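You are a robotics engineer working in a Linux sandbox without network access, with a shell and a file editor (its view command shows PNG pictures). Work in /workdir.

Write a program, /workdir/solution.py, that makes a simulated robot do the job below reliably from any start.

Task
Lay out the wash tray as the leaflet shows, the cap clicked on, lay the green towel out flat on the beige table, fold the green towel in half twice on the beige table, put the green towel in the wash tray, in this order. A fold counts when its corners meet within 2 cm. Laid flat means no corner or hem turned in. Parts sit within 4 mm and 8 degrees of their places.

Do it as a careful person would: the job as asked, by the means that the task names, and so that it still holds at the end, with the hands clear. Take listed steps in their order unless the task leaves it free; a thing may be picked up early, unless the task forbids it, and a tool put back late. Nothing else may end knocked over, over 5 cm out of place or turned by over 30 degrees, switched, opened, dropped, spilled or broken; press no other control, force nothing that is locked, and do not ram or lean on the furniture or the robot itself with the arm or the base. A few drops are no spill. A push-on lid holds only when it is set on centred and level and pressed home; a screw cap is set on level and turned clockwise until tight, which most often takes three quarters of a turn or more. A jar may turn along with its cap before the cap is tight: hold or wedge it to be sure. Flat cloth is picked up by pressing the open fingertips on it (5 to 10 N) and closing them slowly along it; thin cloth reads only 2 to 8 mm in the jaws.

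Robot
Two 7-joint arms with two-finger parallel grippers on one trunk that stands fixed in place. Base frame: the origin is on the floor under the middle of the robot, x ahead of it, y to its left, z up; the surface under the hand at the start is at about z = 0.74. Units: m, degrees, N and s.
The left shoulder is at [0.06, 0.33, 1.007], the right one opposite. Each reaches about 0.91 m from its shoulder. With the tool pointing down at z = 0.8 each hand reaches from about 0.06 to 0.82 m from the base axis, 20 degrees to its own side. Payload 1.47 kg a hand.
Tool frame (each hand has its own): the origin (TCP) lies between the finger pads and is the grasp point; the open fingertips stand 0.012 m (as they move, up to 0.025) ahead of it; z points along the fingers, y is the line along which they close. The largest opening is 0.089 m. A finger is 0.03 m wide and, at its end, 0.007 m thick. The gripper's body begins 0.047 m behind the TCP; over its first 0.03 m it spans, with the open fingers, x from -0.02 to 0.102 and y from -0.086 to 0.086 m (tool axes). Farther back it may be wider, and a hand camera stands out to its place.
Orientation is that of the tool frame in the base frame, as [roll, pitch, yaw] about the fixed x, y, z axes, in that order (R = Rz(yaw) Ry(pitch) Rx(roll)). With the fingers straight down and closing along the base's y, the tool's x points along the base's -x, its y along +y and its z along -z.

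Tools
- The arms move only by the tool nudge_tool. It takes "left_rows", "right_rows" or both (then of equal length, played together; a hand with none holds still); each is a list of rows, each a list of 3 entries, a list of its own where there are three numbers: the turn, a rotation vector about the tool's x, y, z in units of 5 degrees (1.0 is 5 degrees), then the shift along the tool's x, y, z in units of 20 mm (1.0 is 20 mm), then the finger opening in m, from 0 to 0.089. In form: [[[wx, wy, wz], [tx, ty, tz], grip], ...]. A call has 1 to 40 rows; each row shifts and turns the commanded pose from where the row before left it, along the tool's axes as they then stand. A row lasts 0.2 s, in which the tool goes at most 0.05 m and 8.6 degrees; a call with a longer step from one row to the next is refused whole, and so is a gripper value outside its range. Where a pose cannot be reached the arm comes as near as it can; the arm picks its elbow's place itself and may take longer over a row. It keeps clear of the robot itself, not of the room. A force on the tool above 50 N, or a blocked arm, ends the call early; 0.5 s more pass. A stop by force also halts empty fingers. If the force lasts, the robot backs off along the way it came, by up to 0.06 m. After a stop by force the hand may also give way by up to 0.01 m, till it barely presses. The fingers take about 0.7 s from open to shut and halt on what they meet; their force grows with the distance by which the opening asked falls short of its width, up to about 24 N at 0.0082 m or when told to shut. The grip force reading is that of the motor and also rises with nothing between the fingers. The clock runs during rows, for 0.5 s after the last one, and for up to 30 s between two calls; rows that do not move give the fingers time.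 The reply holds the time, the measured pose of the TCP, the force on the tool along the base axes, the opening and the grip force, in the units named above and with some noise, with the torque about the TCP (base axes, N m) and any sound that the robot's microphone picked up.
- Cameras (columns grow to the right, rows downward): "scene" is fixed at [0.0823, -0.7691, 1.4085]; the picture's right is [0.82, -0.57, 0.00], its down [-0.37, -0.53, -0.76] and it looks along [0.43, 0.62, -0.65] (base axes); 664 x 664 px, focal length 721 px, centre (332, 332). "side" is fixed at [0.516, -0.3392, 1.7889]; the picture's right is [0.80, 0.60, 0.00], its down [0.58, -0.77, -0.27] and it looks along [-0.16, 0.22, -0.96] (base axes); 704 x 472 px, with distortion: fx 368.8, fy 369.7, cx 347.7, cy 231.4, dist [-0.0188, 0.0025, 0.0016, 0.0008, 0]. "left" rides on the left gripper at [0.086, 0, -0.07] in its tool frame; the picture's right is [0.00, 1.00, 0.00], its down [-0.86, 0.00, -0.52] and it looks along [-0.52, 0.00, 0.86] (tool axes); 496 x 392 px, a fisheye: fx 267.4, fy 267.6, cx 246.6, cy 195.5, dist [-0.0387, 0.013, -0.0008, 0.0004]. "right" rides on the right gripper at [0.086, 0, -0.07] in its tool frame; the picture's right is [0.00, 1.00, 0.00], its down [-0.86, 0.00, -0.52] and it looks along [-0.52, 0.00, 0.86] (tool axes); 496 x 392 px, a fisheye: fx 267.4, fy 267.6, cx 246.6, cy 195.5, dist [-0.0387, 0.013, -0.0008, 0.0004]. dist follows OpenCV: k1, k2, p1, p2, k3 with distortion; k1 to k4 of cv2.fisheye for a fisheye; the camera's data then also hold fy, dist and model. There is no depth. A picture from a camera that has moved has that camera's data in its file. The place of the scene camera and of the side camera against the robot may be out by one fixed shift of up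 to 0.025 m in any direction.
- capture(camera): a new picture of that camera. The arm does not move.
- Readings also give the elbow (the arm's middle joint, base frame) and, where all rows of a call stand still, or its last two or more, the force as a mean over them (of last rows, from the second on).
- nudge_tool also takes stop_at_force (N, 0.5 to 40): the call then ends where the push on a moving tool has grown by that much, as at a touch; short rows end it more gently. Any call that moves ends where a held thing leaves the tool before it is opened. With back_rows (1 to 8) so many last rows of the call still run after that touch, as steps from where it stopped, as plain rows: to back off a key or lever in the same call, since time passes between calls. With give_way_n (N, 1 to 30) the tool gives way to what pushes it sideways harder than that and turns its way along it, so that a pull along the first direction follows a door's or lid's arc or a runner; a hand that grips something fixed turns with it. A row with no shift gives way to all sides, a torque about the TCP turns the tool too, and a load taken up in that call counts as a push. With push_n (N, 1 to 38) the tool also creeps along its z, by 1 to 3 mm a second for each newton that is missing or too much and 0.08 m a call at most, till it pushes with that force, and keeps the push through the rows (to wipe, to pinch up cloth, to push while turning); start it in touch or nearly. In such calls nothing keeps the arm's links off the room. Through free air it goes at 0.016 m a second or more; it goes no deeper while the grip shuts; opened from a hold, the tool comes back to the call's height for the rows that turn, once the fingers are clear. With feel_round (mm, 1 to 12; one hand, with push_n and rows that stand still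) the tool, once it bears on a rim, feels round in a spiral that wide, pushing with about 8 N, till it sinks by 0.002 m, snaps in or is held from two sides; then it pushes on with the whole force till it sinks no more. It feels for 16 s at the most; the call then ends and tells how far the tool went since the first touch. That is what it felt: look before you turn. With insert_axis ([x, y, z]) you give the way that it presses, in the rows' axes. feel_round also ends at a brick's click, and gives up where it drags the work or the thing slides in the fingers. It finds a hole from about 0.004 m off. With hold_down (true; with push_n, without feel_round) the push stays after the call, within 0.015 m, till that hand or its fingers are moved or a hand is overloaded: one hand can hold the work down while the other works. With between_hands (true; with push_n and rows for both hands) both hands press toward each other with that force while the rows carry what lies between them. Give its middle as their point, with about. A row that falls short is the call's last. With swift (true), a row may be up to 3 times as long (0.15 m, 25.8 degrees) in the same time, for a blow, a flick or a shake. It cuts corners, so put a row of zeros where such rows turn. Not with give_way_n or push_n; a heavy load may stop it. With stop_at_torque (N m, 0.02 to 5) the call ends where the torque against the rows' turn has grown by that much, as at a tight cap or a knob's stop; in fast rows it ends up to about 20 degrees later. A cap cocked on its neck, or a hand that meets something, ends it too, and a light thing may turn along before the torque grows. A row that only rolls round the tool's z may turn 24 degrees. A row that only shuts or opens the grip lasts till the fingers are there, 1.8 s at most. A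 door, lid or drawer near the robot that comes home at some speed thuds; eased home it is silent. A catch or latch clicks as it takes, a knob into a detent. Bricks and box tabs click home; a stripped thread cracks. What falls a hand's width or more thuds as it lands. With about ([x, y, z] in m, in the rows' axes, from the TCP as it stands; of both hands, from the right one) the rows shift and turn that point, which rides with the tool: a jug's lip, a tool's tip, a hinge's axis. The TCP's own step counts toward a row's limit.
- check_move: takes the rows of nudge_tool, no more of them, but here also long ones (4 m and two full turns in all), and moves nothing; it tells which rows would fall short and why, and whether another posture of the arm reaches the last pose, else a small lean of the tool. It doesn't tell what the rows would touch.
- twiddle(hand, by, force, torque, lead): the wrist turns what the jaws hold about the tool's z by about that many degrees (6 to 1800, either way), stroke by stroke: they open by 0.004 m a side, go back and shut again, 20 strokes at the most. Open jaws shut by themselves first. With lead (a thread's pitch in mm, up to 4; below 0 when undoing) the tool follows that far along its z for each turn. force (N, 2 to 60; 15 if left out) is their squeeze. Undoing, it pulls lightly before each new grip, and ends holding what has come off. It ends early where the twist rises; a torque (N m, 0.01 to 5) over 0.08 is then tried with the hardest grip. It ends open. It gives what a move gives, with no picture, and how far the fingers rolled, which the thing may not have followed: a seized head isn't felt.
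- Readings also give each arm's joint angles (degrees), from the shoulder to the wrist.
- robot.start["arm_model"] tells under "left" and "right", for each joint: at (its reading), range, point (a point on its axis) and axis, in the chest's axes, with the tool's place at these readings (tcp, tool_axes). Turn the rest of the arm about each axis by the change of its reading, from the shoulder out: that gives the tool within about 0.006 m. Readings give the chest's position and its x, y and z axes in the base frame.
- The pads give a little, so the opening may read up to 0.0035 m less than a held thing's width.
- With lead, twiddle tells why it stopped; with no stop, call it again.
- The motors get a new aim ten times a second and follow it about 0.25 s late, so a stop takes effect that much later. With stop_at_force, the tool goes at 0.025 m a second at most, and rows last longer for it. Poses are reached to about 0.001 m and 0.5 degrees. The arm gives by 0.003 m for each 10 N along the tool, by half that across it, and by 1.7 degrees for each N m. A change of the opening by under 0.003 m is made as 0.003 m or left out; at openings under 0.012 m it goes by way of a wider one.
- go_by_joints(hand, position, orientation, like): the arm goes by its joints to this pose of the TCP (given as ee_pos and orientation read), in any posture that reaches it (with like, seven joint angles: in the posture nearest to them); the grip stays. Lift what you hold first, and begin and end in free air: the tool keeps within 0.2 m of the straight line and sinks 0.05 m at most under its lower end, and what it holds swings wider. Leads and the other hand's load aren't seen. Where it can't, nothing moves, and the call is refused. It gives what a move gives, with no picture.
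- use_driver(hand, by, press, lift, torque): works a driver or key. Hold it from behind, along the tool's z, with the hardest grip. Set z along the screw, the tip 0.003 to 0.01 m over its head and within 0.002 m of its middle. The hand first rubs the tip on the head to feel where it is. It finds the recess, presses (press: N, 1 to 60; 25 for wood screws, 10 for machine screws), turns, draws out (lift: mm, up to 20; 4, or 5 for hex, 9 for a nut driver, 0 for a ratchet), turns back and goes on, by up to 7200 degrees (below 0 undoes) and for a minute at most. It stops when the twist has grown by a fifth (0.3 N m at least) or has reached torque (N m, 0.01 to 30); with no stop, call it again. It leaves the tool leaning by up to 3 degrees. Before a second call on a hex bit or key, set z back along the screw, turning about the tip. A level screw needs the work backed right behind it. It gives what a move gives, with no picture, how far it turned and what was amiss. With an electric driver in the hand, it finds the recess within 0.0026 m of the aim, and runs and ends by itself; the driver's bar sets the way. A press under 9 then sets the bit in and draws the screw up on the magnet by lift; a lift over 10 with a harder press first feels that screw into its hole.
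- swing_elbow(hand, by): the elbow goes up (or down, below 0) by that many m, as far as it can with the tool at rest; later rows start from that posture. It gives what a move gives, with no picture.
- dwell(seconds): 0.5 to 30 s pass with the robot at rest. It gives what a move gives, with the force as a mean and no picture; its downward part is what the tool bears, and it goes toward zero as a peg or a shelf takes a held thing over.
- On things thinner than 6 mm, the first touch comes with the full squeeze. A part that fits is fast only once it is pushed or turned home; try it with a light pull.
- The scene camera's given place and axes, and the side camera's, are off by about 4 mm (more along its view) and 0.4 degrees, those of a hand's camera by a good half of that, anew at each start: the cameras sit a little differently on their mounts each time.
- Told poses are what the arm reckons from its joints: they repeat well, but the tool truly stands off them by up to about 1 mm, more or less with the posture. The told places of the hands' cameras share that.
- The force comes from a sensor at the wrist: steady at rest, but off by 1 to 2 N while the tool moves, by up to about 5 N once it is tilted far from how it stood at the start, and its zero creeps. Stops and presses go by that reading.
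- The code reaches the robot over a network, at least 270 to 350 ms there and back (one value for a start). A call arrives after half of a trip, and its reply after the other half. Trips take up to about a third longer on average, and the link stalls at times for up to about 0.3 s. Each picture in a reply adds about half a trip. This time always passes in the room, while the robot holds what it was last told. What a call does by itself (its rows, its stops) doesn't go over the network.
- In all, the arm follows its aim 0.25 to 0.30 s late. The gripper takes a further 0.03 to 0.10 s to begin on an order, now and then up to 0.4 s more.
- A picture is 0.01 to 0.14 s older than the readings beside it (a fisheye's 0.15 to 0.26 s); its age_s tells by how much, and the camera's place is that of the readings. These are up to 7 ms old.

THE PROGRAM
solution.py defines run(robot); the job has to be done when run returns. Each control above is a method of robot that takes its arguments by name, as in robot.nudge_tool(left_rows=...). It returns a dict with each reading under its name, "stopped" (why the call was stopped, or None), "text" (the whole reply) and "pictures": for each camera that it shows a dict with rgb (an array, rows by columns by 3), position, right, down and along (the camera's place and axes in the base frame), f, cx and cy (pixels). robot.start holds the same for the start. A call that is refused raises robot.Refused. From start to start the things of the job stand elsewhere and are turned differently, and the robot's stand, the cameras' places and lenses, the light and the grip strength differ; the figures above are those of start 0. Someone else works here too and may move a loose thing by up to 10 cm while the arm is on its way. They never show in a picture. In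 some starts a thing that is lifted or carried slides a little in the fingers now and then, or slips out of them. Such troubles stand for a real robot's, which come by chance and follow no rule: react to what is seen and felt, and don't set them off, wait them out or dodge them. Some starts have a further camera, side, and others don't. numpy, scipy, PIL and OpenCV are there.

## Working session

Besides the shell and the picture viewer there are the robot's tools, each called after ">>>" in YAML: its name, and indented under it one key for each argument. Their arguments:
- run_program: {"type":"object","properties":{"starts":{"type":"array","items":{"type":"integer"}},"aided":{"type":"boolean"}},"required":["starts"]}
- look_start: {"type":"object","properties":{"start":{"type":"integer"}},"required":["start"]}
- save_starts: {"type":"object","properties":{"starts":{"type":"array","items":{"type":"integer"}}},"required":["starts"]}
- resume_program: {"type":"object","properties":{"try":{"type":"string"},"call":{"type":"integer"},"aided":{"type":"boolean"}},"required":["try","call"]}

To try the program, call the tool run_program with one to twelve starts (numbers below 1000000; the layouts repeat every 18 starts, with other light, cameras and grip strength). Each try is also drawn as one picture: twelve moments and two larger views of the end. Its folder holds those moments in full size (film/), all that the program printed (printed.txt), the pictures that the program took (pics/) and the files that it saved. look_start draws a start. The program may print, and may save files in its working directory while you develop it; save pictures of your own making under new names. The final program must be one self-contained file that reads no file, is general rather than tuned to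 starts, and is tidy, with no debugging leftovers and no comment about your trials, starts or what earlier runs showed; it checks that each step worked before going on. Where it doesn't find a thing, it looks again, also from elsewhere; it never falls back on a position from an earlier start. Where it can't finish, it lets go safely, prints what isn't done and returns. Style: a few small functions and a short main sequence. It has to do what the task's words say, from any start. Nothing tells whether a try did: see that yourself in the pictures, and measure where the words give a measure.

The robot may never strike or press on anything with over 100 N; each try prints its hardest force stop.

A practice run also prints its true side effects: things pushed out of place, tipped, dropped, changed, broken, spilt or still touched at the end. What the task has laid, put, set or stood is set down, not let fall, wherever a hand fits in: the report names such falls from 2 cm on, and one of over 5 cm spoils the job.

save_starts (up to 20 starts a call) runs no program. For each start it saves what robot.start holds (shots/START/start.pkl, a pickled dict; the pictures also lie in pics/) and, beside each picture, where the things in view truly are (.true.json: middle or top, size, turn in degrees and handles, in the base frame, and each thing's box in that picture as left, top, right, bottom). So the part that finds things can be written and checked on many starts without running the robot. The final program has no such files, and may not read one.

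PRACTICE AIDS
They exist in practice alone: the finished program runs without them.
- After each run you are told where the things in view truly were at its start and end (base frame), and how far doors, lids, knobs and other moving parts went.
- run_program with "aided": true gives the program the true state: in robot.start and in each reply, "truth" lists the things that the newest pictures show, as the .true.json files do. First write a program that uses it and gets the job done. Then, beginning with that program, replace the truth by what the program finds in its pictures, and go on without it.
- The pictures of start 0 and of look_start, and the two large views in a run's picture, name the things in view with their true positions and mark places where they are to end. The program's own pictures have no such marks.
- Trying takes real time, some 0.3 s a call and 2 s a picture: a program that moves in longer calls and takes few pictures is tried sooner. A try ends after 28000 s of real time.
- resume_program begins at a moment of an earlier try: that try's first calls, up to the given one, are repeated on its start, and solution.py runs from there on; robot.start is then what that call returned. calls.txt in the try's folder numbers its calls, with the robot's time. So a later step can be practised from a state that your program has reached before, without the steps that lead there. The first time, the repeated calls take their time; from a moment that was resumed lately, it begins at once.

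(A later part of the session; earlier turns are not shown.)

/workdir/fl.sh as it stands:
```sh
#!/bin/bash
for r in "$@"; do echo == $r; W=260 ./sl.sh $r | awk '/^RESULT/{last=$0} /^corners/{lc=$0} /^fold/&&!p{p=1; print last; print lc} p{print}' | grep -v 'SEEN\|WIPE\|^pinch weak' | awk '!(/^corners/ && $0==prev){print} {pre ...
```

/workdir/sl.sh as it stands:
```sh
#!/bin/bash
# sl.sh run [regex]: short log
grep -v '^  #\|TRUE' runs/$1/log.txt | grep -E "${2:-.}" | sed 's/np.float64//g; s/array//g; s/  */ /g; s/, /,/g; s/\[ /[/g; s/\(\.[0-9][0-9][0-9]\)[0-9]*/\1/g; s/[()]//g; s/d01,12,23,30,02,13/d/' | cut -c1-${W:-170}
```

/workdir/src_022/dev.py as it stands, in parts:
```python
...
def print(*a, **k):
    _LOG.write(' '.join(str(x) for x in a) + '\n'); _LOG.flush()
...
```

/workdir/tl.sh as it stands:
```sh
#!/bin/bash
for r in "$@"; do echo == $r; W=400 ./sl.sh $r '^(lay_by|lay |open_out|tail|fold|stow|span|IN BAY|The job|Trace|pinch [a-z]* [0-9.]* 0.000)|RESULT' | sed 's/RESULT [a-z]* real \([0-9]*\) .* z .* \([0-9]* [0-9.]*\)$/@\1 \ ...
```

```bash
cd /workdir; awk '/^plan cap/{p=1} p{print} /^corners|^open_out/{p=0}' runs/023_start41/log.txt | cut -c1-260 | head -75; echo; awk '/^plan cap/{p=1} p{print} /^corners|^open_out/{p=0}' runs/023_start37/log.txt | cut -c1-260 | grep -A12 -E '^inhand' | tail -32
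```

```text
plan cap (np.float64(0.014836307191642268), 'left', (0, 0, 0.033), array([ 0.5753, -0.009 ,  0.    ,  9.8189])) [0.6577 0.3035 0.7845]
  #167 327.5 (2.1) nudge  r [0.5595, -0.387, 1.0087] F[-0.2, -0.4, -0.6] g88.7/0 q[-6, 5, 0, 104, 0, 71, 118] 
  #168 334.0 (7.0) go_by  r [0.3596, -0.4001, 1.1005] F[-0.2, -0.7, -0.4] g88.7/0 q[-15, -20, -1, 113, 4, 100, -161] 
  #169 336.9 (3.8) go_by  l [0.6574, 0.3039, 1.011] F[0.6, 0.2, -0.3] g62.1/0 q[0, 25, 2, 76, -1, 78, -136] 
  #170 339.1 (1.8) nudge  l [0.6588, 0.3028, 0.8792] F[0.5, 0.2, -0.4] g88.4/0 q[0, 29, 3, 91, -1, 58, -135] 
  #171 capture left real 505 took 1.7
spot cap [ 0.6563  0.303   0.     40.6282] 0.98
  #172 341.1 (1.6) nudge  l [0.6559, 0.3025, 0.8192] F[0.4, 0.3, 0.1] g88.4/0 q[1, 33, 1, 95, 0, 50, -136] 
  #173 capture left real 509 took 1.6
spot cap [ 0.6554  0.3034  0.     40.6282] 0.69
  #174 342.9 (1.6) nudge  l [0.6559, 0.3041, 0.7994] F[0.7, -0.1, -0.2] g53.1/0 q[1, 35, 1, 96, -1, 48, -136] 
  #175 344.9 (2.1) nudge {'stop_at_force': 5} l [0.6551, 0.3034, 0.7696] F[0.6, 0.3, -0.2] g53.1/0 q[1, 38, 1, 96, -1, 45, -135] 
  #176 346.6 (1.5) nudge  l [0.6551, 0.3034, 0.7698] F[0.6, 0.07, -0.31] g37.1/0 q[1, 38, 1, 96, -1, 45, -135] 
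     TRUE white push cap [0.658, 0.303, 0.751] 118.0 0
  #177 348.6 (3.6) nudge  l [0.6551, 0.3034, 0.7699] F[0.57, 0.07, -0.26] g31.9/27 q[1, 38, 1, 96, -1, 45, -135] 
     TRUE white push cap [0.657, 0.305, 0.752] 117.0 0
  #178 354.6 (12.0) nudge  l [0.5756, -0.0093, 0.7849] F[0.7, -0.1, -0.3] g31.9/27 q[23, 41, 12, 89, -10, 50, -130] 
     TRUE white push cap [0.578, -0.009, 0.766] 86.0 1
  #179 356.6 (5.3) nudge {'stop_at_force': 4} l [0.5756, -0.0087, 0.77] F[0.6, -0.4, -0.1] g31.9/27 q[23, 42, 11, 90, -10, 48, -130] STOP
     TRUE white push cap [0.578, -0.009, 0.752] 86.0 0
down [0.0003 0.0003 0.0005] 0.0
  #180 358.5 (3.0) nudge  l [0.5759, -0.0087, 0.77] F[0.39, -0.05, -0.2] g45.2/0 q[23, 42, 11, 90, -10, 48, -130] 
     TRUE white push cap [0.578, -0.008, 0.751] 86.0 0
  #181 359.9 (1.7) nudge  l [0.575, -0.0086, 0.82] F[0.5, 0.0, -0.1] g45.2/0 q[22, 37, 13, 89, -10, 53, -130] 
plan cap (np.float64(0.01568328888140088), 'right', (0, 0, 0.033), array([   0.6024,   -0.3297,    0.102 , -176.    ])) [ 0.5753 -0.009   0.7845]
  #182 361.7 (2.2) nudge  l [0.5748, -0.0088, 1.009] F[0.6, 0.1, -0.9] g45.2/0 q[22, 30, 16, 70, -8, 80, -132] 
  #183 364.5 (3.8) go_by  l [0.3604, 0.4, 1.1003] F[0.4, -0.2, -0.3] g45.2/0 q[-16, -20, 0, 113, 4, 100, -161] 
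  #184 367.3 (3.3) go_by  r [0.5758, -0.0099, 1.0109] F[-0.2, -0.3, -0.3] g88.7/0 q[30, 27, 2, 73, 0, 79, -157] 
  #185 369.6 (2.8) nudge  r [0.5756, -0.0088, 0.8795] F[-0.2, -0.6, -0.2] g88.7/0 q[29, 31, 3, 88, -2, 60, -156] 
  #186 capture right real 553 took 1.6
spot cap [ 0.5792 -0.0078  0.      9.8189] 0.92
  #187 371.6 (1.7) nudge  r [0.579, -0.0079, 0.819] F[-0.5, -0.7, -0.3] g88.7/0 q[28, 36, 3, 91, -2, 52, -156] 
  #188 capture right real 556 took 1.4
spot cap [ 0.5799 -0.0073  0.      9.8189] 0.92
  #189 374.2 (2.6) nudge  r [0.5797, -0.0062, 0.7986] F[-0.5, -0.4, 0.1] g53.1/0 q[30, 38, 2, 91, -1, 50, -156] 
  #190 376.2 (2.9) nudge {'stop_at_force': 5} r [0.5794, -0.0076, 0.7698] F[-0.4, -0.6, 0.0] g53.1/0 q[29, 41, 2, 91, -1, 47, -156] 
  #191 377.8 (1.7) nudge  r [0.5794, -0.0077, 0.7697] F[-0.41, -0.5, -0.02] g37.1/0 q[29, 41, 2, 91, -1, 47, -156] 
  #192 379.7 (3.6) nudge  r [0.5795, -0.0078, 0.7697] F[-0.43, -0.49, 0.02] g31.9/28 q[29, 41, 2, 91, -1, 47, -156] 
     TRUE white push cap [0.578, -0.008, 0.752] 85.0 0
  #193 capture right real 569 took 2.0
inhand [ 0.5795 -0.0078  0.0002  9.5998] [ 0.  0. -0.  0.] 0.51
  #194 386.4 (14.8) nudge  r [0.6033, -0.3296, 0.9087] F[-0.6, -0.3, -0.5] g31.9/27 q[33, 20, -37, 104, 14, 59, -14] 
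     TRUE white push cap [0.605, -0.33, 0.89] -100.0 0
  #195 capture right real 586 took 1.9
     TRUE white push cap [0.605, -0.329, 0.89] -100.0 0
inhand [   0.6033   -0.3296    0.1392 -175.6002] [ 0.      0.     -0.0012  0.    ] 0.76
  #196 388.1 (2.8) nudge  r [0.6025, -0.3297, 0.9008] F[-0.4, -0.3, -0.4] g31.9/27 q[33, 21, -37, 105, 14, 58, -14] 
     TRUE white push cap [0.604, -0.33, 0.883] -100.0 0
  #197 390.6 (5.2) nudge {'stop_at_force': 4} r [0.6033, -0.3291, 0.8837] F[-0.5, -0.6, 0.5] g31.9/27 q[34, 23, -38, 106, 17, 56, -15] STOP
     TRUE white push cap [0.605, -0.329, 0.865] -100.0 0
  #198 393.5 (6.9) nudge {'push_n': 8} r [0.6037, -0.3292, 0.8836] F[-1.67, -0.14, 7.14] g31.9/27 q[34, 23, -38, 106, 17, 55, -15] 
  #199 410.5 (50.9) nudge {'push_n': 8, 'feel_round': 4} r [0.6042, -0.3288, 0.883] F[-0.85, -0.66, 7.61] g31.9/27 q[33, 23, -37, 106, 16, 55, -13]  the right tool went since the first touch: [0.0003, 0.0005, -0.0006]
     TRUE yellow lotion bottle [0.6, -0.33, 0.801] -83.0 1
     TRUE white push cap [0.606, -0.329, 0.865] -101.0 3
down [0.0018 0.0009 0.0115] 0.0012186928648623824
  #200 412.6 (6.4) nudge {'push_n': 10} r [0.6043, -0.3284, 0.8829] F[0.09, -0.87, 9.48] g31.9/28 q[33, 23, -36, 106, 16, 55, -15] 
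     TRUE yellow lotion bottle [0.6, -0.33, 0.801] -83.0 0
     TRUE white push cap [0.606, -0.329, 0.865] -100.0 3
  #201 414.6 (5.3) nudge {'push_n': 14} r [0.6058, -0.3287, 0.8805] F[-0.27, -0.95, 12.15] g31.9/27 q[32, 23, -36, 106, 16, 55, -15] 
     TRUE white push cap [0.608, -0.329, 0.863] -100.0 11
  #202 416.6 (5.4) nudge {'push_n': 18} r [0.6049, -0.3286, 0.8756] F[-0.03, -1.3, 14.82] g31.9/28 q[32, 23, -36, 107, 16, 54, -15] 
     TRUE yellow lotion bottle [0.6, -0.329, 0.801] -83.0 0
     TRUE white push cap [0.608, -0.329, 0.859] -99.0 27
  #203 418.7 (5.5) nudge {'push_n': 23} r [0.6059, -0.3286, 0.8726] F[-2.42, -1.46, 20.09] g31.9/27 q[32, 23, -36, 107, 17, 53, -15] 
     TRUE yellow lotion bottle [0.602, -0.329, 0.801] -84.0 1
     TRUE white push cap [0.61, -0.328, 0.856] -98.0 36
  #204 420.8 (5.4) nudge {'push_n': 29} r [0.6071, -0.3286, 0.8719] F[-4.12, -1.07, 27.58] g31.9/27 q[32, 23, -36, 107, 17, 53, -15] 
     TRUE white push cap [0.611, -0.328, 0.856] -97.0 38
  #205 424.9 (10.7) nudge  r [0.5711, -0.0112, 0.7744] F[-5.0, -9.5, 15.9] g31.6/28 q[47, 41, -18, 93, 15, 49, -13] 
     TRUE yellow lotion bottle [0.591, -0.303, 0.798] -94.0 55
     TRUE white push cap [0.574, -0.01, 0.759] -66.0 39
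  #206 426.1 (2.2) nudge {'stop_at_force': 4} r [0.5703, -0.0101, 0.7746] F[-1.1, -1.2, 1.6] g31.6/27 q[46, 41, -18, 93, 15, 49, -13] STOP
     TRUE white push cap [0.573, -0.008, 0.759] -66.0 39
down [-0.005  -0.0011  0.0051] 0.0
  #207 427.9 (3.2) nudge  r [0.5713, -0.0113, 0.7743] F[-0.39, -0.64, -0.06] g45.2/0 q[46, 41, -18, 93, 15, 49, -13] 

inhand [ 0.5377 -0.1064 -0.0001 62.1   ] [0.     0.     0.0006 0.    ] 0.76
  #194 380.9 (11.7) nudge  r [0.5049, -0.43, 0.9081] F[0.8, 0.2, 0.3] g32.8/27 q[-2, 1, -10, 125, 0, 53, -12] 
     TRUE white push cap [0.507, -0.43, 0.89] -180.0 0
  #195 capture right real 571 took 1.9
     TRUE white push cap [0.507, -0.43, 0.89] -179.0 0
inhand [  0.5049  -0.43     0.1386 179.6014] [ 0.      0.     -0.0016  0.    ] 0.73
  #196 382.6 (2.4) nudge  r [0.5057, -0.429, 0.9017] F[0.5, -0.1, 0.0] g32.8/27 q[-2, 2, -10, 125, 0, 52, -13] 
     TRUE white push cap [0.508, -0.429, 0.884] -179.0 0
  #197 385.2 (5.2) nudge {'stop_at_force': 4} r [0.506, -0.4294, 0.8829] F[0.3, 0.0, 0.0] g32.8/27 q[-2, 3, -10, 127, 0, 48, -13] STOP
     TRUE white push cap [0.508, -0.43, 0.865] -179.0 5
  #198 388.1 (7.0) nudge {'push_n': 8} r [0.5078, -0.4297, 0.8725] F[-0.14, 0.09, 4.22] g32.8/27 q[-2, 4, -10, 128, 1, 46, -13] 
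     TRUE yellow lotion bottle [0.507, -0.43, 0.802] -91.0 3
     TRUE white push cap [0.511, -0.43, 0.855] -179.0 13
down [ 0.0027 -0.0001  0.001 ] 0.0021810011696106937
  #199 390.2 (5.3) nudge {'push_n': 10} r [0.5078, -0.4301, 0.8717] F[-0.89, 0.16, 9.39] g32.8/28 q[-2, 4, -10, 128, 1, 46, -13] 
     TRUE white push cap [0.51, -0.43, 0.854] -179.0 9
  #200 392.2 (5.6) nudge {'push_n': 14} r [0.508, -0.4301, 0.8708] F[-1.62, 0.63, 12.61] g32.8/27 q[-2, 4, -10, 128, 1, 45, -13]  heard: snap
     TRUE white push cap [0.51, -0.43, 0.853] -179.0 4
```

```bash
cd /workdir; cat > t22.py <<'E'
import glob,re,numpy as np
for f in sorted(glob.glob('runs/0[12]*_start*/log.txt')):
    L=open(f).read().split('\n')
    idx=[i for i,l in enumerate(L) if l.startswith('plan cap')]
    if not idx: continue
    sp=[l for l in L[:idx[0]] if l.startswith('spot bottle [')]
    tr=[l for l in L[:idx[0]] if 'TRUE yellow lotion' in l]
    ty=[l for l in L[:idx[0]] if l.startswith('tray [')]
    if not sp or not tr: continue
    p=np.array([float(x) for x in re.search(r'\[(.*?)\]',sp[-1]).group(1).split()])
    t=np.array(eval(re.search(r'\[.*?\]',tr[-1]).group(0)))
    # cap at first contact
    rest=L[idx[-1]:]
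    d=[i for i,l in enumerate(rest) if l.startswith('inhand')]
    cap=None
    if len(d)>=2:
        k=[i for i,l in enumerate(rest) if i>d[1] and 'stop_at_force' in l][0]
        c=[l for l in rest[:k+2] if 'TRUE white push cap' in l][-1]
        cap=np.array(eval(re.search(r'\[.*?\]',c).group(0)))
        hand=np.array(eval(re.search(r' r (\[.*?\])',rest[k]).group(1)))
    print(f.split('/')[1], 'bottle est-true', ((p[:2]-t[:2])*1000).round(1), '' if cap is None else ('cap-bottle', ((cap[:2]-t[:2])*1000).round(0), 'cap-hand', ((cap[:2]-hand[:2])*1000).round(1),'hand-goal',((hand[:2]-p[:2])*1000).round(1), rest[d[1]][30:45]))
E
python3 t22.py | sed 's/array//g'
```

```text
018_start0 bottle est-true [-0.3 -0.4] ('cap-bottle', ([0., 0.]), 'cap-hand', ([-0.2,  0.3]), 'hand-goal', ([0.5, 0.1]), ' 0.1391 -179.29')
018_start1 bottle est-true [-0.5 -0.6] ('cap-bottle', ([2., 0.]), 'cap-hand', ([2.8, 0.3]), 'hand-goal', ([-0.3,  0.3]), '1376 178.6002] ')
018_start10 bottle est-true [-0.2  1.4] ('cap-bottle', ([3., 0.]), 'cap-hand', ([ 2.8, -0.9]), 'hand-goal', ([ 0.4, -0.5]), '1387 175.699 ] ')
018_start13 bottle est-true [0.4 0.2] ('cap-bottle', ([2., 1.]), 'cap-hand', ([1. , 0.8]), 'hand-goal', ([0.6, 0. ]), ' 0.1385 -178.9 ')
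018_start5 bottle est-true [-0.4  0.4] ('cap-bottle', ([1., 1.]), 'cap-hand', ([1.1, 1.1]), 'hand-goal', ([ 0.3, -0.5]), ' 0.1382 -177.19')
018_start7 bottle est-true [-0.6  1.1] ('cap-bottle', ([2., 2.]), 'cap-hand', ([1.6, 1. ]), 'hand-goal', ([ 1. , -0.1]), ' 0.1374 -178.79')
019_start20 bottle est-true [ 0.2 -0.6] ('cap-bottle', ([1., 0.]), 'cap-hand', ([0.3, 0.2]), 'hand-goal', ([0.5, 0.4]), ' 0.1365 -180.20')
019_start23 bottle est-true [0.2 0.6] ('cap-bottle', ([1., 0.]), 'cap-hand', ([ 1. , -0.8]), 'hand-goal', ([-0.2,  0.2]), ' 0.1385 -179.20')
019_start24 bottle est-true [-1.4 -0.8] ('cap-bottle', ([2., 0.]), 'cap-hand', ([2.6, 0.9]), 'hand-goal', ([ 0.8, -0.1]), '1372 175.6   ] ')
019_start26 bottle est-true [0.7 1.2] ('cap-bottle', ([4., 1.]), 'cap-hand', ([ 2.3, -0.4]), 'hand-goal', ([1. , 0.2]), '1364 175.7   ] ')
019_start27 bottle est-true [-0.6  1. ] ('cap-bottle', ([2., 1.]), 'cap-hand', ([2.7, 0.1]), 'hand-goal', ([-0.1, -0.1]), '1378 179.7   ] ')
022_start29 bottle est-true [1.1 0.1] ('cap-bottle', ([2., 0.]), 'cap-hand', ([ 0.3, -0.3]), 'hand-goal', ([0.6, 0.2]), ' 0.1388 -179.2 ')
022_start33 bottle est-true [ 0.  -0.9] ('cap-bottle', ([0., 1.]), 'cap-hand', ([-0.2,  2.5]), 'hand-goal', ([ 0.2, -0.6]), ' 0.1362 -178.80')
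022_start35 bottle est-true [0.1 0.8] ('cap-bottle', ([0., 1.]), 'cap-hand', ([-0.7,  0.1]), 'hand-goal', ([0.6, 0.1]), '1391 179.6007] ')
022_start38 bottle est-true [-1.2  0.4] ('cap-bottle', ([1., 0.]), 'cap-hand', ([ 1.9, -0.4]), 'hand-goal', ([0.3, 0. ]), ' 0.1375 -179.9 ')
022_start40 bottle est-true [-0.4 -0.6] ('cap-bottle', ([1., 0.]), 'cap-hand', ([1.4, 0.2]), 'hand-goal', ([0. , 0.4]), ' 0.1366 -179.9 ')
022_start44 bottle est-true [-0.5  1.4] ('cap-bottle', ([0., 1.]), 'cap-hand', ([ 0.7, -0.1]), 'hand-goal', ([-0.2, -0.3]), ' 0.1396 -180.00')
023_start37 bottle est-true [0.1 0.4] ('cap-bottle', ([3., 0.]), 'cap-hand', ([ 2. , -0.6]), 'hand-goal', ([0.9, 0.2]), '1386 179.6014] ')
023_start39 bottle est-true [ 0.1 -0.4] ('cap-bottle', ([1., 0.]), 'cap-hand', ([0.6, 0.2]), 'hand-goal', ([0.3, 0.2]), '1389 177.0003] ')
023_start41 bottle est-true [0.4 0.3] ('cap-bottle', ([2., 0.]), 'cap-hand', ([ 1.2, -0.2]), 'hand-goal', ([ 0.4, -0.1]), ' 0.1396 -175.7 ')
023_start43 bottle est-true [-1.1  1.3] ('cap-bottle', ([0., 1.]), 'cap-hand', ([ 0.6, -0.6]), 'hand-goal', ([0.5, 0.3]), '1374 179.8   ] ')
023_start46 bottle est-true [0.3 1. ] ('cap-bottle', ([2., 1.]), 'cap-hand', ([1.3, 0.3]), 'hand-goal', ([ 0.4, -0.3]), '1378 179.3986] ')
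023_start48 bottle est-true [-0.3  0.8] ('cap-bottle', ([2., 1.]), 'cap-hand', ([1.9, 1.1]), 'hand-goal', ([ 0.4, -0.9]), ' 0.1367 -179.09')
```

```bash
cd /workdir; ./tl.sh 022_start29 022_start33 022_start35 022_start38 022_start40 022_start44 023_start37 023_start39 023_start43 023_start46 023_start48; cat tw.py; cat o3.py; cat t17.py
```

```text
== 022_start29

619 70 .23 | oo left [-.131 .364] 68 0,-118 | tail [-.113,.272],90,-103,1,.289 | 
808 75 .34 | oo left [-.113 .275] 92 0,-105 | tail [-.069,.214],87,-65,1,.348 | span .458 | lay 1 .372 .06 | 
1060 31 .49 | lay_by [[.110,.157],[.098,.605]] [142,1.0,91] | span .435 | lay 1.0 .372 .06 | 
1235 34 .53 | lay_by [[.105,.178],[.129,.630]] [225,1.0,86] | span .448 | lay 1.0 .372 .06 | 
1413 30 .54 | lay_by [[.104,.173 ],[.134,.622]] [195,1.0,86] | span .444 | lay 1.0 .372 .06 | 
1598 28 .56 | oo left [-.093 .333] 92 0,-170 | tail [-.082 ,.348],96,-88,-1,.214 | 
1770 66 .23 | oo left [-.085 .342] 87 0,-100 | 
1857 78 .23 | oo left [-.050 .399] 61 0,90 | tail [-.139,.246 ],92,-86,1,.319 | span .391 | lay 1 .372 .06 | 
2102 45 .56 | lay_by [[.099,.154],[-.087,.454]] [32,-1.0,122] | span .352 | lay -1.0 .347 .06 | 
2277 29 .84 | lay_by [[-.122,.174],[-.122,.576]] [.043,-1.0,90] | span .365 | lay -1.0 .360 .06 | 
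2433 25 .92 | lay_by [[-.122,.184],[-.123,.589]] [.099,-1.0,90] | span .374 | lay -1.0 .369 .06 | 
2580 23 .85 | lay_by [[.071,.148],[.137,.539]] [24,1.0,80] | span .354 | lay 1.0 .349 .06 | 
2775 13 1.0 | fold {'right': 0,-93,'left': 0,86} | 
2918 24 .52 | fold {'left': 66,-180} | The job is not finished: dev time limit. | 
== 022_start33

707 83 .22 | oo left [-.149 .332] 76 0,-113 | tail [-.100,.281],90,-127,1,.282 | 
898 57 .35 | oo left [-.100 .279] 92 0,-128 | tail [-.071 ,.178],87,-82,1,.383 | span .456 | lay 1 .372 .06 | 
1136 29 .55 | lay_by [[.132,.152],[-.083,.470]] [69,-1.0,124] | span .362 | lay -1.0 .357 .06 | 
1315 9 .98 | fold {'right': 0,-91,'left': 39,88} | 
1466 21 .51 | fold {'left': 0,-178} | 
1582 41 .27 | stow 0,-175 | 
1665 46 .26 | IN BAY True | 
== 022_start35

640 74 .26 | oo left [-.149 .327] 75 0,-121 | tail [-.032,.270],40,-96,1,.293 | 
822 64 .3 | oo left [-.034 .27 ] 41 0,-100 | tail [-.083,.239],105,-126,1,.323 | span .405 | lay 1 .372 .06 | 
1094 33 .52 | lay_by [[.175 ,.178],[.192,.575]] [2.529,1.0,87] | span .418 | lay 1.0 .372 .06 | 
1264 34 .52 | lay_by [[-.079,.264],[.150,.584]] [71,-1.0,54] | span .352 | lay -1.0 .347 .06 | 
1443 30 .84 | lay_by [[-.094,.184],[-.082,.577 ]] [1.735,-1.0,88] | span .345 | lay -1.0 .340 .06 | 
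1653 11 .97 | fold {'right': 0,-91,'left': 30,88} | 
1810 20 .5 | fold {'left': 6.667,-177} | 
1909 43 .27 | stow 0,-175 | 
2012 46 .25 | IN BAY True | 
== 022_start38

663 76 .24 | oo left [-.039 .316] 72 0,-93 | tail [-.120,.297],88,-119,1,.270 | 
838 90 .29 | oo left [-.121 .300] 83 0,-124 | tail [-.039,.212],88,-73,1,.350 | span .460 | lay 1 .372 .06 | 
1088 31 .5 | lay_by [[.135 ,.164],[.124 ,.605]] [46,1.0,91] | span .434 | lay 1.0 .372 .06 | 
1244 37 .58 | lay_by [[.149,.181],[-.087,.488]] [37,-1.0,127] | span .358 | lay -1.0 .353 .06 | 
1397 7 .97 | fold {'right': 0,-93,'left': 30,86} | 
1526 19 .49 | fold {'left': 0,-179} | 
1608 45 .26 | stow 0,-174 | 
1699 49 .25 | IN BAY False | 
== 022_start40

714 63 .27 | oo left [.067 .356] 49 35,-21 | tail [-.110,.202],88,-102,1,.360 | span .459 | lay 1 .372 .06 | 
956 46 .43 | lay_by [[.113,.168],[-.040,.517]] [23,1.0,113] | span .374 | lay 1.0 .369 .06 | 
1150 39 .73 | lay_by [[-.132,.254],[-.059,.653]] [45,-1.0,79] | span .459 | lay -1.0 .372 .06 | 
1317 51 .37 | oo right [.161 .340] 84 0,228 | tail [-.051,.347],58,71,1,.161 | 
1504 81 .16 | oo left [-.075 .375] 148 0,142 | tail [-.067,.488],67,-76,1,.078 | 
1697 62 .23 | oo left [-.053 .514] 101 0,162 | tail [-.046 ,.274],93,-52,1,.291 | span .394 | lay 1 .372 .06 | 
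2052 37 .35 | lay_by [[.119,.183],[.078,.595]] [40,1.0,95] | span .383 | lay 1.0 .372 .06 | 
2223 38 .39 | lay_by [[.025,.134],[.087,.601]] [189,-1.0,82] | span .433 | lay -1.0 .372 .06 | 
2458 42 .46 | lay_by [[-.083,.142],[.097,.454]] [101,1.0,59] | span .337 | lay 1.0 .332 .06 | 
2702 29 .82 | lay_by [[.115,.177],[.126,.564]] [1.581,1.0,88] | span .351 | lay 1.0 .346 .06 | 
2929 25 .88 | lay_by [[.103,.176],[.128,.566]] [3.588,1.0,86] | span .358 | lay 1.0 .353 .06 | The job is not finished: dev time limit. | 
== 022_start44

823 82 .23 | oo left [-.134 .327] 67 0,-110 | tail [-.047,.302],79,-93,1,.264 | 
1043 69 .28 | oo left [-.050 .302] 80 0,-94 | tail [-.093,.247],74,-115,1,.314 | span .385 | lay 1 .372 .06 | 
1312 33 .49 | lay_by [[.114,.172],[.113,.596]] [45,1.0,90] | span .421 | lay 1.0 .372 .06 | 
1492 35 .53 | lay_by [[.121,.182],[-.091,.427]] [41,-1.0,131] | span .298 | lay -1.0 .293 .06 | 
1725 37 .72 | lay_by [[-.114,.212],[-.129,.544]] [2.523,-1.0,92] | span .304 | lay -1.0 .299 .06 | 
1931 32 .73 | lay_by [[-.110,.211],[-.126,.544]] [2.867,-1.0,92] | span .295 | lay -1.0 .290 .06 | 
2093 31 .78 | lay_by [[-.144,.213 ],[-.126,.538]] [3.127,-1.0,86] | span .291 | lay -1.0 .286 .06 | 
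2275 29 .8 | lay_by [[.159,.237 ],[.146,.554]] [2.279,1.0,92] | span .286 | lay 1.0 .281 .06 | 
2433 35 .84 | lay_by [[-.138,.184],[-.144,.540]] [.952,-1.0,90] | span .338 | lay -1.0 .333 .06 | 
2601 11 .99 | lay_by [[-.127,.178],[-.126 ,.563]] [.207,-1.0,89] | span .356 | lay -1.0 .351 .06 | 
2755 11 .99 | fold {'right': 0,-90,'left': 0,89} | 
2908 21 .51 | fold {'left': 88,-176} | 
3000 43 .27 | stow 0,-173 | 
3099 45 .27 | IN BAY True | 
== 023_start37

612 76 .25 | oo left [-.104 .334] 74 0,-104 | tail [-.122 .308] 87 -102 .257,1 0 .006 | tail [-.104 .336] 108 -96 .246,1 .02 .003 | 
936 74 .32 | oo left [-.109 .328] 87 0,-103 | tail [-.047 .313] 127 -67 .286,1 .04 .006 | tail [-.036 .252] 114 -66 .309,1 0 .006 | tail [-.134 .273] 90 -128 .314,1 .02 .003 | 
1257 61 .35 | oo left [-.132 .270] 88 0,-126 | tail [-.004 .254] 73 -95 .352,1 .04 .009 | span .421 | lay 1 .416 .06 | 
1515 36 .53 | lay_by [[.155 ,.150],[.133 ,.603]] [33,1.0,92] | span .437 | lay 1.0 .432 .06 | 
1695 39 .54 | lay_by [[.128,.176],[.134 ,.625]] [90,1.0,89] | span .410 | lay 1.0 .405 .06 | 
1878 29 .55 | oo left [-.043 .338] 93 0,-176 | tail [-.067 .326] 102 -99 .233,1 0 .002 | tail [-.104 .334] 89 -105 .248,1 .02 .006 | 
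2145 69 .28 | oo left [-.131 .344] 86 0,-138 | tail [-.083 .360] 82 -75 .240,1 .04 .005 | tail [-.090 .310] 78 -82 .250,1 0 .007 | tail [-.091 .330] 77 -79 .250,1 .02 .006 | 
2487 62 .27 | oo left [-.105 .325 ] 84 35,-42 | tail [-.084 .292] 59 -94 .308,-1 .04 .015 | tail [-.049 .239] 78 -75 .321,-1 0 .009 | The job is not finished: dev time limit. | 
== 023_start39

579 65 .25 | oo left [-.084 .320] 63 0,-107 | tail [-.098 .286] 78 -85 .275,1 0 .011 | tail [-.107 .340] 93 -107 .243,1 .02 .008 | 
900 72 .27 | oo left [-.102 .334] 95 0,-99 | tail [-.121 .295] 88 -119 .310,1 .04 .003 | tail [-.154 .274] 90 -138 .298,1 0 .003 | 
1137 80 .32 | oo left [-.153 .274] 89 0,-137 | tail [-.044 .248] 100 -110 .352,1 .04 .006 | span .417 | lay 1 .412 .06 | 
1383 42 .52 | lay_by [[.137,.148],[-.013,.433]] [27,-1.0,117] | span .318 | lay -1.0 .313 .06 | 
1551 35 .86 | lay_by [[.106,.169],[.18 ,.553]] [10,1.0,79] | span .364 | lay 1.0 .359 .06 | 
1783 8 .98 | fold {'right': 0,-91,'left': 15,88} | 
1965 20 .53 | fold {'left': 50,-1.033} | 
2052 51 .27 | stow 0,-181 | 
2150 52 .26 | IN BAY False | 
== 023_start43

752 76 .25 | oo left [-.139 .346] 67 0,-107 | tail [-.123 .284] 86 -113 .276,1 0 .005 | tail [-.134 .333] 83 -131 .250,1 .02 .006 | 
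1056 70 .34 | oo left [-.134 .333 ] 91 0,-131 | tail [-.123 .251] 98 -127 .349,1 .04 .006 | tail [-.039 .211] 89 -56 .352,1 0 .005 | span .459 | lay 1 .454 .06 | 
1354 29 .54 | lay_by [[.113,.148],[.118,.609]] [112,1.0,89] | span .451 | lay 1.0 .446 .06 | 
1571 26 .56 | lay_by [[.117,.188],[-.11 ,.496]] [36,-1.0,126] | span .343 | lay -1.0 .338 .06 | 
1773 20 .97 | fold {'right': 0,-92,'left': 30,87} | 
1896 22 .51 | fold {'left': 3.244,-180} | 
1992 43 .27 | stow 0,-177 | 
2086 48 .26 | IN BAY True | 
== 023_start46

728 85 .21 | oo left [-.085 .347] 69 0,-113 | tail [-.104 .282] 86 -106 .277,1 0 .005 | 
917 63 .37 | oo left [-.106 .283] 87 0,-107 | tail [-.026 .268] 93 -57 .339,1 .04 .004 | span .448 | lay 1 .443 .06 | 
1175 34 .43 | lay_by [[.091,.164],[.086,.605]] [30,1.0,90] | span .412 | lay 1.0 .407 .06 | 
1331 31 .56 | lay_by [[.099,.166],[-.085,.465]] [31,-1.0,121] | span .337 | lay -1.0 .332 .06 | 
1521 27 .91 | lay_by [[-.097,.188],[-.127,.563]] [4.549,-1.0,94] | span .338 | lay -1.0 .333 .06 | 
1710 23 .95 | lay_by [[.112,.151],[.144 ,.547]] [4.565,1.0,85] | span .369 | lay 1.0 .364 .06 | 
1856 10 1.0 | lay_by [[.120,.180],[.143,.571]] [18,1.0,86] | span .350 | lay 1.0 .345 .06 | 
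2045 10 1.0 | fold {'right': 0,-94,'left': 15,85} | 
2199 21 .54 | fold {'left': 18,-180} | 
2281 46 .28 | stow 0,-183 | 
2377 50 .26 | IN BAY True | 
== 023_start48

806 73 .25 | oo left [-.083 .294] 74 0,-111 | tail [-.163 .296] 103 -119 .272,1 0 .004 | tail [-.154 .317] 103 -117 .269,1 .02 .004 | 
1102 70 .32 | oo left [-.151 .308] 103 0,-113 | tail [-.039 .366] 88 -117 .241,1 .04 .006 | tail [-.061 .316] 84 -122 .246,1 0 .006 | tail [-.050 .331] 75 -121 .253,1 .02 .008 | 
1472 77 .25 | oo left [-.049 .330] 81 0,-122 | tail [-.150 .491 ] 131 -118 .128,1 .04 .006 | tail [-.158 .451] 103 -117 .126,1 0 .004 | tail [-.149 .462] 99 -110 .131,1 .02 .004 | 
1846 83 .19 | oo left [-.084 .382] 102 0,-153 | tail [-.08 .440] 154 -83 .160,1 .04 .034 | tail [-.068 .385] 133 -76 .176,1 0 .013 | tail [-.072 .412] 129 -82 .169,1 .02 .010 | 
2215 70 .2 | oo left [.044 .361] 74 35,-19 | tail [-.049 .324] 92 -83 .279,1 .04 .003 | 
2421 56 .34 | oo right [-.066 .316] 89 0,-86 | tail [-.054 .463] 89 68 .316,-1 .04 .004 | span .459 | lay 1 .454 .06 | The job is not finished: dev time limit. | 

def corners(b):
    return np.array(b.robot.truth['green towel']['own_corners'])

def snap(b):
    b.robot.capture(camera='scene')

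def tf(b, P):
    return (np.asarray(P)[..., :2] - b.tray[:2]) @ turn(UP, b.tray[3])[:2, :2]

def mm(x):
    return (np.asarray(x) * 1000).round().astype(int).tolist()

def report(t, tag, o=None):
    b = t.bench
    if 'green towel' not in b.robot.truth: 
        return print('RESULT', tag, o and ('area %.2f' % (o.area / SHORT / LONG), o.tips and 'crease %.2f' % o.creases().max(), [(mm(p.place - t.origin), int(p.angle), int(p.blunt * 1000)) for p in o.tips]))
    C = corners(b); T = b.robot.truth['green towel']
    print('RESULT', tag, 'real %d' % (time.time() - _T0), mm(C[:, :2] - t.origin), 'z', mm(C[:, 2] - TABLE), 'd01,12,23,30,02,13', [int(np.linalg.norm(C[i] - C[j]) * 1000) for i, j in ((0, 1), (1, 2), (2, 3), (3, 0), (0, 2), (1, 3))], mm(T['top_z'] - TABLE), T['lies_open'])
    if o and o.tips: print('   SEEN area %.2f crease %.2f' % (o.area / SHORT / LONG, o.creases().max()), [(mm(p.place - t.origin), int(p.angle), int(p.blunt * 1000)) for p in o.tips])

def clear_parts(b):
    spots = [(0.3, 0.76), (0.3, 0.64), (0.3, 0.52)]
    snap(b)
    for name, w, seat in (('white soap dish', 0.058, (0.085, 0.02, 90)), ('pink soap', 0.044, (0.085, 0.024, 90)), ('orange hand scrubber', 0.032, (-0.008, 0.018, 0)), ('white push cap', 0.033, (-0.09, 0.008, 0))):
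        t = b.robot.truth.get(name)
        if not t: continue
        if tf(b, t['centre'])[0] > 0.23: continue
        b.clutter = b.clutter[np.linalg.norm(b.clutter[:, :2] - t['centre'][:2], axis=1) > 0.065]
        yaw = t['yaw'] + 90 * (name[0] == 'o'); hand = 'right' if tf(b, t['centre'])[1] < 0.42 else 'left'
        yaw = wrap(yaw + 140, 180) - 140 if hand == 'right' else wrap(yaw - 90, 180) + 90
        b.park(OTHER[hand]); b.travel(hand, at(t['centre'], 0.034), down(yaw), w + 0.02); b.move(hand, grip=w - 0.012, least=4)
        g, gy = (b.in_tray(0.1055, seat[0], seat[1] + 0.04), -90 if seat[2] else -180) if hand == 'right' else (b.in_tray(*spots.pop(0), 0.037), yaw)
        via = [(b.in_tray(0.27, 0.5, 0.07), None, None)] if hand == 'left' else []
        b.follow([{hand: p} for p in [(at(t['centre'], 0.09), None, None), *via, (g + 0.04 * UP, down(gy), None), (g, None, None)]], speed=0.2)
        b.move(hand, grip=w + 0.012, least=2)

TUNE = {}
def tell(t, tag):
    b = t.bench
    if 'green towel' in b.robot.truth: print('  ', tag, mm(corners(b) - at(t.origin, 0)), 'top', mm(b.robot.truth['green towel']['top_z'] - TABLE), {h[0]: mm(b.place(h) - at(t.origin, 0)) for h in SIDE if b.place(h)[2] < 1.05})
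exec(open('lib.py').read())
# o3.py cols res run[:k0:k1]...
ims=[]
for a in sys.argv[3:]:
    run,*k=a.split(':'); origin,mount=runinfo(run)
    for n in result_caps(run)[slice(*[int(x) if x else None for x in k]) if k else slice(None)]:
        v=vw(run,n); v.remount(mount if v.hand=='right' else np.zeros(6)); t0=time.time(); o=Outline(v,origin)
        T=v.truth.get('green towel',{})
        ims.append(towel_img(v,o,origin,float(sys.argv[2]),text='%s #%d a%.2f c%.2f z%d'%(run[-7:],n,o.area/SHORT/LONG,o.creases().max() if o.tips else 0,(T.get('top_z',TABLE)-TABLE)*1000)))
tile(ims,int(sys.argv[1]),'v/a.png')
exec(open('lib.py').read())
note=lambda *a:None
for run in sys.argv[1:]:
    origin,mount=runinfo(run)
    for n in result_caps(run):
        v=vw(run,n); v.remount(mount if v.hand=='right' else np.zeros(6)); o=Outline(v,origin)
        if not o.tips or 'green towel' not in v.truth or o.area<0.4*SHORT*LONG: continue
        C=np.array(v.truth['green towel']['own_corners'])[:,:2]; out=[]
        for a,b in itertools.combinations(o.tips,2):
            da,db=(np.linalg.norm(C-t.place,axis=1) for t in (a,b)); i,j=da.argmin(),db.argmin()
            true={i,j} in ({1,2},{0,3}) and max(da[i],db[j])<0.035
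            got=[p for p in o.long_edges() if {p[1],p[2]}=={a,b}]
            depth=np.abs((o.ring-a.place)@heading(bearing(a.place-b.place)+90)).max()
            if got or true and o.area<0.7*SHORT*LONG and o.corners(1) is None: out.append('%s%s d%.1f dep%d (%d,%d) e%d'%('T' if true else 'F','+' if got else '-',got[0][0] if got else -1,depth*1000,a.angle,b.angle,1000*max(da[i],db[j])))
        if out and o.corners(0) is None: print(run[-11:],n,'a%.2f'%(o.area/SHORT/LONG),' | '.join(out))
```

```bash
cd /workdir; ./fl.sh 023_start39 023_start43 023_start46 022_start33 022_start35 022_start38 022_start44 | cut -c1-200
```

```text
== 023_start39
R 1783 [[-117,574],[155,575],[157,183],[-117,178]] z [3,4,3,3]
corners 0 0 [[0.273,0.274],[0.403,0.399],1.038] [94,3,86,4,91,3,91,3]
fold {'right': 0,-91,'left': 15,88}
pinch right 0.046 0.004 22 0.028
pinch left 0.046 0.006 9.7 0.027
 PINCHED [[-113,574,3],[117,575,8],[118,184,6],[-115,178,3]] top 23 {'l': [116,549,28],'r': [119,200,29]}
 ARC [[-116,573,3],[-63,582,22],[-70,188,21],[-115,179,3]] top 37 {'l': [-64,557,42],'r': [-69,205,44]}
R 1965 [[-116,573],[-101,581],[-111,190],[-115,178]] z [3,16,12,3]
corners 1 0 [[0.126,0.133],[0.408,0.414],0.550] [98,8,83,6,92,0,81,8]
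fold {'left': 50,-1.033}
pinch left 0.052 0.008 14 0.030
 PINCHED [[-116,567,3],[-101,575,15],[-109,214,38],[-95,187,3]] top 39 {'l': [-52,217,30]}
 ARC [[-119,571,3],[-103,579,15],[-99,564,62],[-99,524,27]] top 67 {'l': [-46,545,56]}
R 2052 [[-119,570],[-104,580],[-103,593],[-109,582]] z [3,9,13,31]
corners 2 0 [[0.136,0.153],[0.214,0.209],0.293] [99,4,89,5,86,2,93,5]
stow 0,-181
pinch right 0.072 0.015 15 0.034
 PINCHED [[-118,574,3],[-102,584,8],[-102,597,12],[-107,586,29]] top 53 {'r': [-48,447,34]}
R 2150 [[-121,123],[-112,100],[-113,115],[-122,103]] z [9,15,17,34]
corners 2 0 [[0.138,0.146],[0.195,0.171],0.257] [88,5,91,8,85,3,86,7]
IN BAY False
END real 2157
== 023_start43
R 1773 [[122,184],[-146,191],[-135,567],[128,578]] z [6,5,20,3]
corners 0 -1 [[0.267,0.268],[0.388,0.402],1.005] [82,4,87,6,84,3,92,3]
fold {'right': 0,-92,'left': 30,87}
pinch right 0.046 0.004 27 0.028
pinch left 0.046 0.004 28 0.028
 PINCHED [[82,187,2],[-147,191,5],[-132,574,18],[107,571,3]] top 19 {'l': [87,544,29],'r': [83,202,29]}
 ARC [[-97,199,18],[-148,191,5],[-138,570,19],[-60,575,14]] top 33 {'l': [-81,547,44],'r': [-98,214,44]}
R 1896 [[-139,205],[-145,189],[-142,573],[-141,569]] z [22,4,8,13]
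corners 1 0 [[0.138,0.136],[0.388,0.414],0.525] [88,2,83,6,89,0,82,5]
fold {'left': 3.244,-180}
pinch left 0.052 0.007 16 0.030
 PINCHED [[-140,224,32],[-130,194,5],[-141,574,8],[-141,569,13]] top 35 {'l': [-84,223,30]}
 ARC [[-138,555,54],[-137,517,35],[-141,578,8],[-141,574,13]] top 60 {'l': [-84,542,56]}
R 1992 [[-139,590],[-146,584],[-142,585],[-141,581]] z [15,18,3,9]
corners 2 3 [[0.143,0.152],[0.203,0.210],0.292] [96,5,93,6,86,6,90,5]
stow 0,-177
pinch right 0.072 0.018 23 0.035
 PINCHED [[-134,596,15],[-141,590,18],[-137,591,3],[-136,587,9]] top 52 {'r': [-73,455,36]}
R 2086 [[-106,111],[-113,105],[-112,110],[-111,106]] z [22,26,11,16]
corners 2 0 [[0.138,0.143],[0.191,0.186],0.263] [91,7,96,0,86,4,92,4]
in bay -0.120 0.024 -0.085 0.114
IN BAY True
END real 2096
== 023_start46
R 2045 [[126,185],[-145,192],[-136,587],[134,574]] z [3,9,4,3]
corners 0 -1 [[0.271,0.275 ],[0.403,0.395],1.031] [88,5,98,1,92,3,86,5]
fold {'right': 0,-94,'left': 15,85}
pinch right 0.046 0.004 27 0.028
pinch left 0.046 0.006 15 0.028
 PINCHED [[85,188,6],[-141,190,9],[-137,586,4],[96,576,6]] top 20 {'l': [93,550,29],'r': [87,205,29]}
 ARC [[-99,202,22],[-141,191,9],[-143,586,4],[-86,594,21]] top 36 {'l': [-90,568,43],'r': [-98,219,44]}
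R 2199 [[-137,204],[-141,191],[-143,586],[-127,598]] z [21,9,4,17]
corners 1 0 [[0.13 ,0.140],[0.417,0.415 ],0.551] [105,2,89,5,91,2,81,5]
fold {'left': 18,-180}
pinch left 0.052 0.007 28 0.030
 PINCHED [[-134,239,41],[-123,200,3],[-143,582,4],[-128,594,17]] top 41 {'l': [-78,229,30]}
 ARC [[-126,580,61],[-126,538,28],[-143,586,4],[-129,598,14]] top 63 {'l': [-73,560,55]}
R 2281 [[-131,610],[-136,598],[-143,586],[-129,598]] z [12,21,3,8]
corners 2 -1 [[0.130,0.145],[0.216,0.210],0.295] [97,8,88,3,79,7,94,5]
stow 0,-183
pinch right 0.072 0.016 21 0.034
 PINCHED [[-125,617,12],[-130,605,20],[-138,594,3],[-124,605,8]] top 49 {'r': [-75,464,34]}
R 2377 [[-110,116],[-119,102],[-123,94],[-109,102]] z [18,26,9,14]
corners 2 0 [[0.125,0.150],[0.212,0.192],0.270] [100,7,95,3,76,6,89,4]
in bay -0.124 0.021 -0.091 0.120
IN BAY True
END real 2384
== 022_start33
R 1315 [[179,195],[-94,198],[-95,583],[178,593]] z [3,4,3,3]
corners 0 0 [[0.274,0.278],[0.392,0.400],1.017] [85,3,89,2,81,6,90,3]
fold {'right': 0,-91,'left': 39,88}
pinch right 0.046 0.004 27 0.028
pinch left 0.046 0.004 28 0.029
 PINCHED [[140,197,7],[-93,196,4],[-88,590,3],[158,586,3]] top 20 {'l': [138,553,29],'r': [141,214,29]}
 ARC [[-51,206,22],[-92,197,4],[-92,590,3],[-30,593,16]] top 35 {'l': [-50,557,43],'r': [-51,224,44]}
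R 1466 [[-89,206],[-92,197],[-92,590],[-103,585]] z [18,4,3,6]
corners 1 2 [[0.143,0.141],[0.397,0.414],0.530] [86,5,84,6,86,4,86,5]
fold {'left': 0,-178}
pinch left 0.052 0.008 14 0.030
 PINCHED [[-88,230,39],[-78,207,3],[-92,587,3],[-102,582,6]] top 39 {'l': [-32,232,30]}
 ARC [[-99,563,61],[-93,533,33],[-92,596,3],[-103,592,6]] top 66 {'l': [-42,556,56]}
R 1582 [[-101,602],[-104,592],[-92,596],[-103,592]] z [13,18,3,6]
corners 2 5 [[0.141,0.145],[0.215,0.212],0.297] [94,4,91,4,90,5,94,4]
stow 0,-175
pinch right 0.072 0.018 25 0.034
 PINCHED [[-102,605,13],[-104,594,18],[-93,599,3],[-104,595,6]] top 48 {'r': [-25,460,34]}
R 1665 [[-119,115],[-123,105],[-111,110],[-122,108]] z [20,24,9,13]
corners 2 1 [[0.142,0.143],[0.203,0.186],0.272] [93,6,93,8,86,5,91,3]
in bay -0.125 0.021 -0.085 0.118
IN BAY True
END real 1671
== 022_start35
R 1653 [[-98,191],[177,191],[160,587],[-103,579]] z [3,9,3,7]
corners 0 1 [[0.266,0.279],[0.400,0.399],1.024] [82,4,93,3,83,4,90,1]
fold {'right': 0,-91,'left': 30,88}
pinch right 0.046 0.005 14 0.029
pinch left 0.046 0.005 16 0.029
 PINCHED [[-93,187,3],[140,192,11],[143,580,3],[-100,582,6]] top 24 {'l': [122,550,29],'r': [140,212,29]}
 ARC [[-93,188,3],[-54,198,26],[-38,586,13],[-104,581,6]] top 39 {'l': [-58,556,45],'r': [-54,218,44]}
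R 1810 [[-93,187],[-96,197],[-114,580],[-104,581]] z [3,16,9,3]
corners 1 3 [[0.146,0.141],[0.398,0.416],0.538] [88,3,82,4,88,3,80,6]
fold {'left': 6.667,-177}
pinch left 0.052 0.007 12 0.030
 PINCHED [[-84,199,7],[-90,212,40],[-114,574,9],[-104,574,3]] top 40 {'l': [-35,224,30]}
 ARC [[-102,522,34],[-109,553,64],[-115,584,9],[-105,584,3]] top 64 {'l': [-50,545,56]}
R 1909 [[-111,578],[-111,594],[-115,584],[-105,584]] z [24,15,8,3]
corners 2 5 [[0.143,0.144],[0.214,0.217 ],0.291] [92,5,86,6,91,4,86,6]
stow 0,-175
pinch right 0.072 0.016 18 0.034
 PINCHED [[-108,581,25],[-108,598,15],[-113,588,8],[-103,588,3]] top 45 {'r': [-34,449,34]}
R 2012 [[-117,104],[-115,120],[-121,115],[-111,114]] z [31,22,15,9]
corners 2 -1 [[0.140,0.142],[0.203,0.189],0.260] [88,4,95,1,80,5,89,6]
in bay -0.122 0.020 -0.081 0.122
IN BAY True
END real 2019
== 022_start38
R 1397 [[161,190],[-106,197],[-98,581],[178,588]] z [3,3,3,5]
corners 0 -2 [[0.279,0.27 ],[0.385,0.399],1.008] [84,5,90,2,77,7,88,3]
fold {'right': 0,-93,'left': 30,86}
pinch right 0.046 0.004 28 0.026
pinch left 0.046 0.004 27 0.029
 PINCHED [[124,193,8],[-106,197,3],[-87,588,3],[151,578,3]] top 21 {'l': [139,546,29],'r': [123,208,27]}
 ARC [[-58,209,24],[-106,197,3],[-93,588,3],[-35,575,16]] top 35 {'l': [-56,552,44],'r': [-60,222,43]}
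R 1526 [[-98,210],[-106,197],[-92,588],[-113,582]] z [17,3,3,3]
corners 1 1 [[0.145,0.138],[0.394,0.408],0.523] [93,4,81,6,80,4,88,3]
fold {'left': 0,-179}
pinch left 0.052 0.008 21 0.030
 PINCHED [[-94,237,37],[-92,204,3],[-92,587,3],[-113,581,3]] top 37 {'l': [-46,231,31]}
 ARC [[-97,564,50],[-101,524,32],[-93,588,3],[-113,583,3]] top 59 {'l': [-47,547,55]}
R 1608 [[-100,586],[-108,580],[-93,588],[-113,583]] z [14,22,3,3]
corners 2 5 [[0.137,0.149],[0.200,0.208],0.281] [89,5,82,8,91,5,89,5]
stow 0,-174
pinch right 0.072 0.014 23 0.034
 PINCHED [[-100,588,14],[-108,581,22],[-92,590,3],[-113,585,3]] top 48 {'r': [-32,450,35]}
R 1699 [[-108,107],[-116,97],[-96,132],[-118,114]] z [21,29,10,9]
corners 2 -1 [[0.143,0.136],[0.177,0.185],0.259] [128,3,94,2,84,3,87,7]
IN BAY False
END real 1706
== 022_start44
R 2755 [[133,175],[-133,174],[-145,558],[131,570]] z [3,3,8,6]
corners 0 2 [[0.279,0.268],[0.393,0.400],1.028] [91,2,95,2,81,6,89,5]
fold {'right': 0,-90,'left': 0,89}
pinch right 0.046 0.005 16 0.029
pinch left 0.046 0.004 27 0.029
 PINCHED [[94,175,3],[-133,173,3],[-136,564,8],[100,561,2]] top 19 {'l': [91,551,30],'r': [94,192,30]}
 ARC [[-87,181,18],[-133,173,3],[-140,562,10],[-84,552,14]] top 36 {'l': [-102,552,42],'r': [-87,198,45]}
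R 2908 [[-131,182],[-131,171],[-141,563],[-149,561]] z [18,3,6,9]
corners 1 3 [[0.142,0.139],[0.400,0.417],0.528] [83,6,85,3,85,2,80,6]
fold {'left': 88,-176}
pinch left 0.052 0.010 26 0.030
 PINCHED [[-127,202,41],[-112,176,3],[-140,560,6],[-148,558,9]] top 41 {'l': [-73,208,30]}
 ARC [[-145,545,59],[-135,505,28],[-142,568,6],[-150,566,9]] top 59 {'l': [-91,536,55]}
R 3000 [[-151,575],[-156,562],[-142,568],[-151,567]] z [13,32,3,6]
corners 2 7 [[0.146 ,0.147],[0.212 ,0.210],0.303] [91,4,104,6,85,5,94,3]
stow 0,-173
pinch right 0.072 0.018 24 0.034
 PINCHED [[-152,579,13],[-157,566,28],[-142,572,3],[-151,571,6]] top 49 {'r': [-77,438,35]}
R 3099 [[-112,112],[-122,102],[-106,109],[-113,107]] z [20,30,9,12]
corners 2 2 [[0.148 ,0.149],[0.189,0.182],0.272] [94,8,91,7,86,4,85,4]
in bay -0.125 0.026 -0.085 0.116
IN BAY True
END real 3107
```

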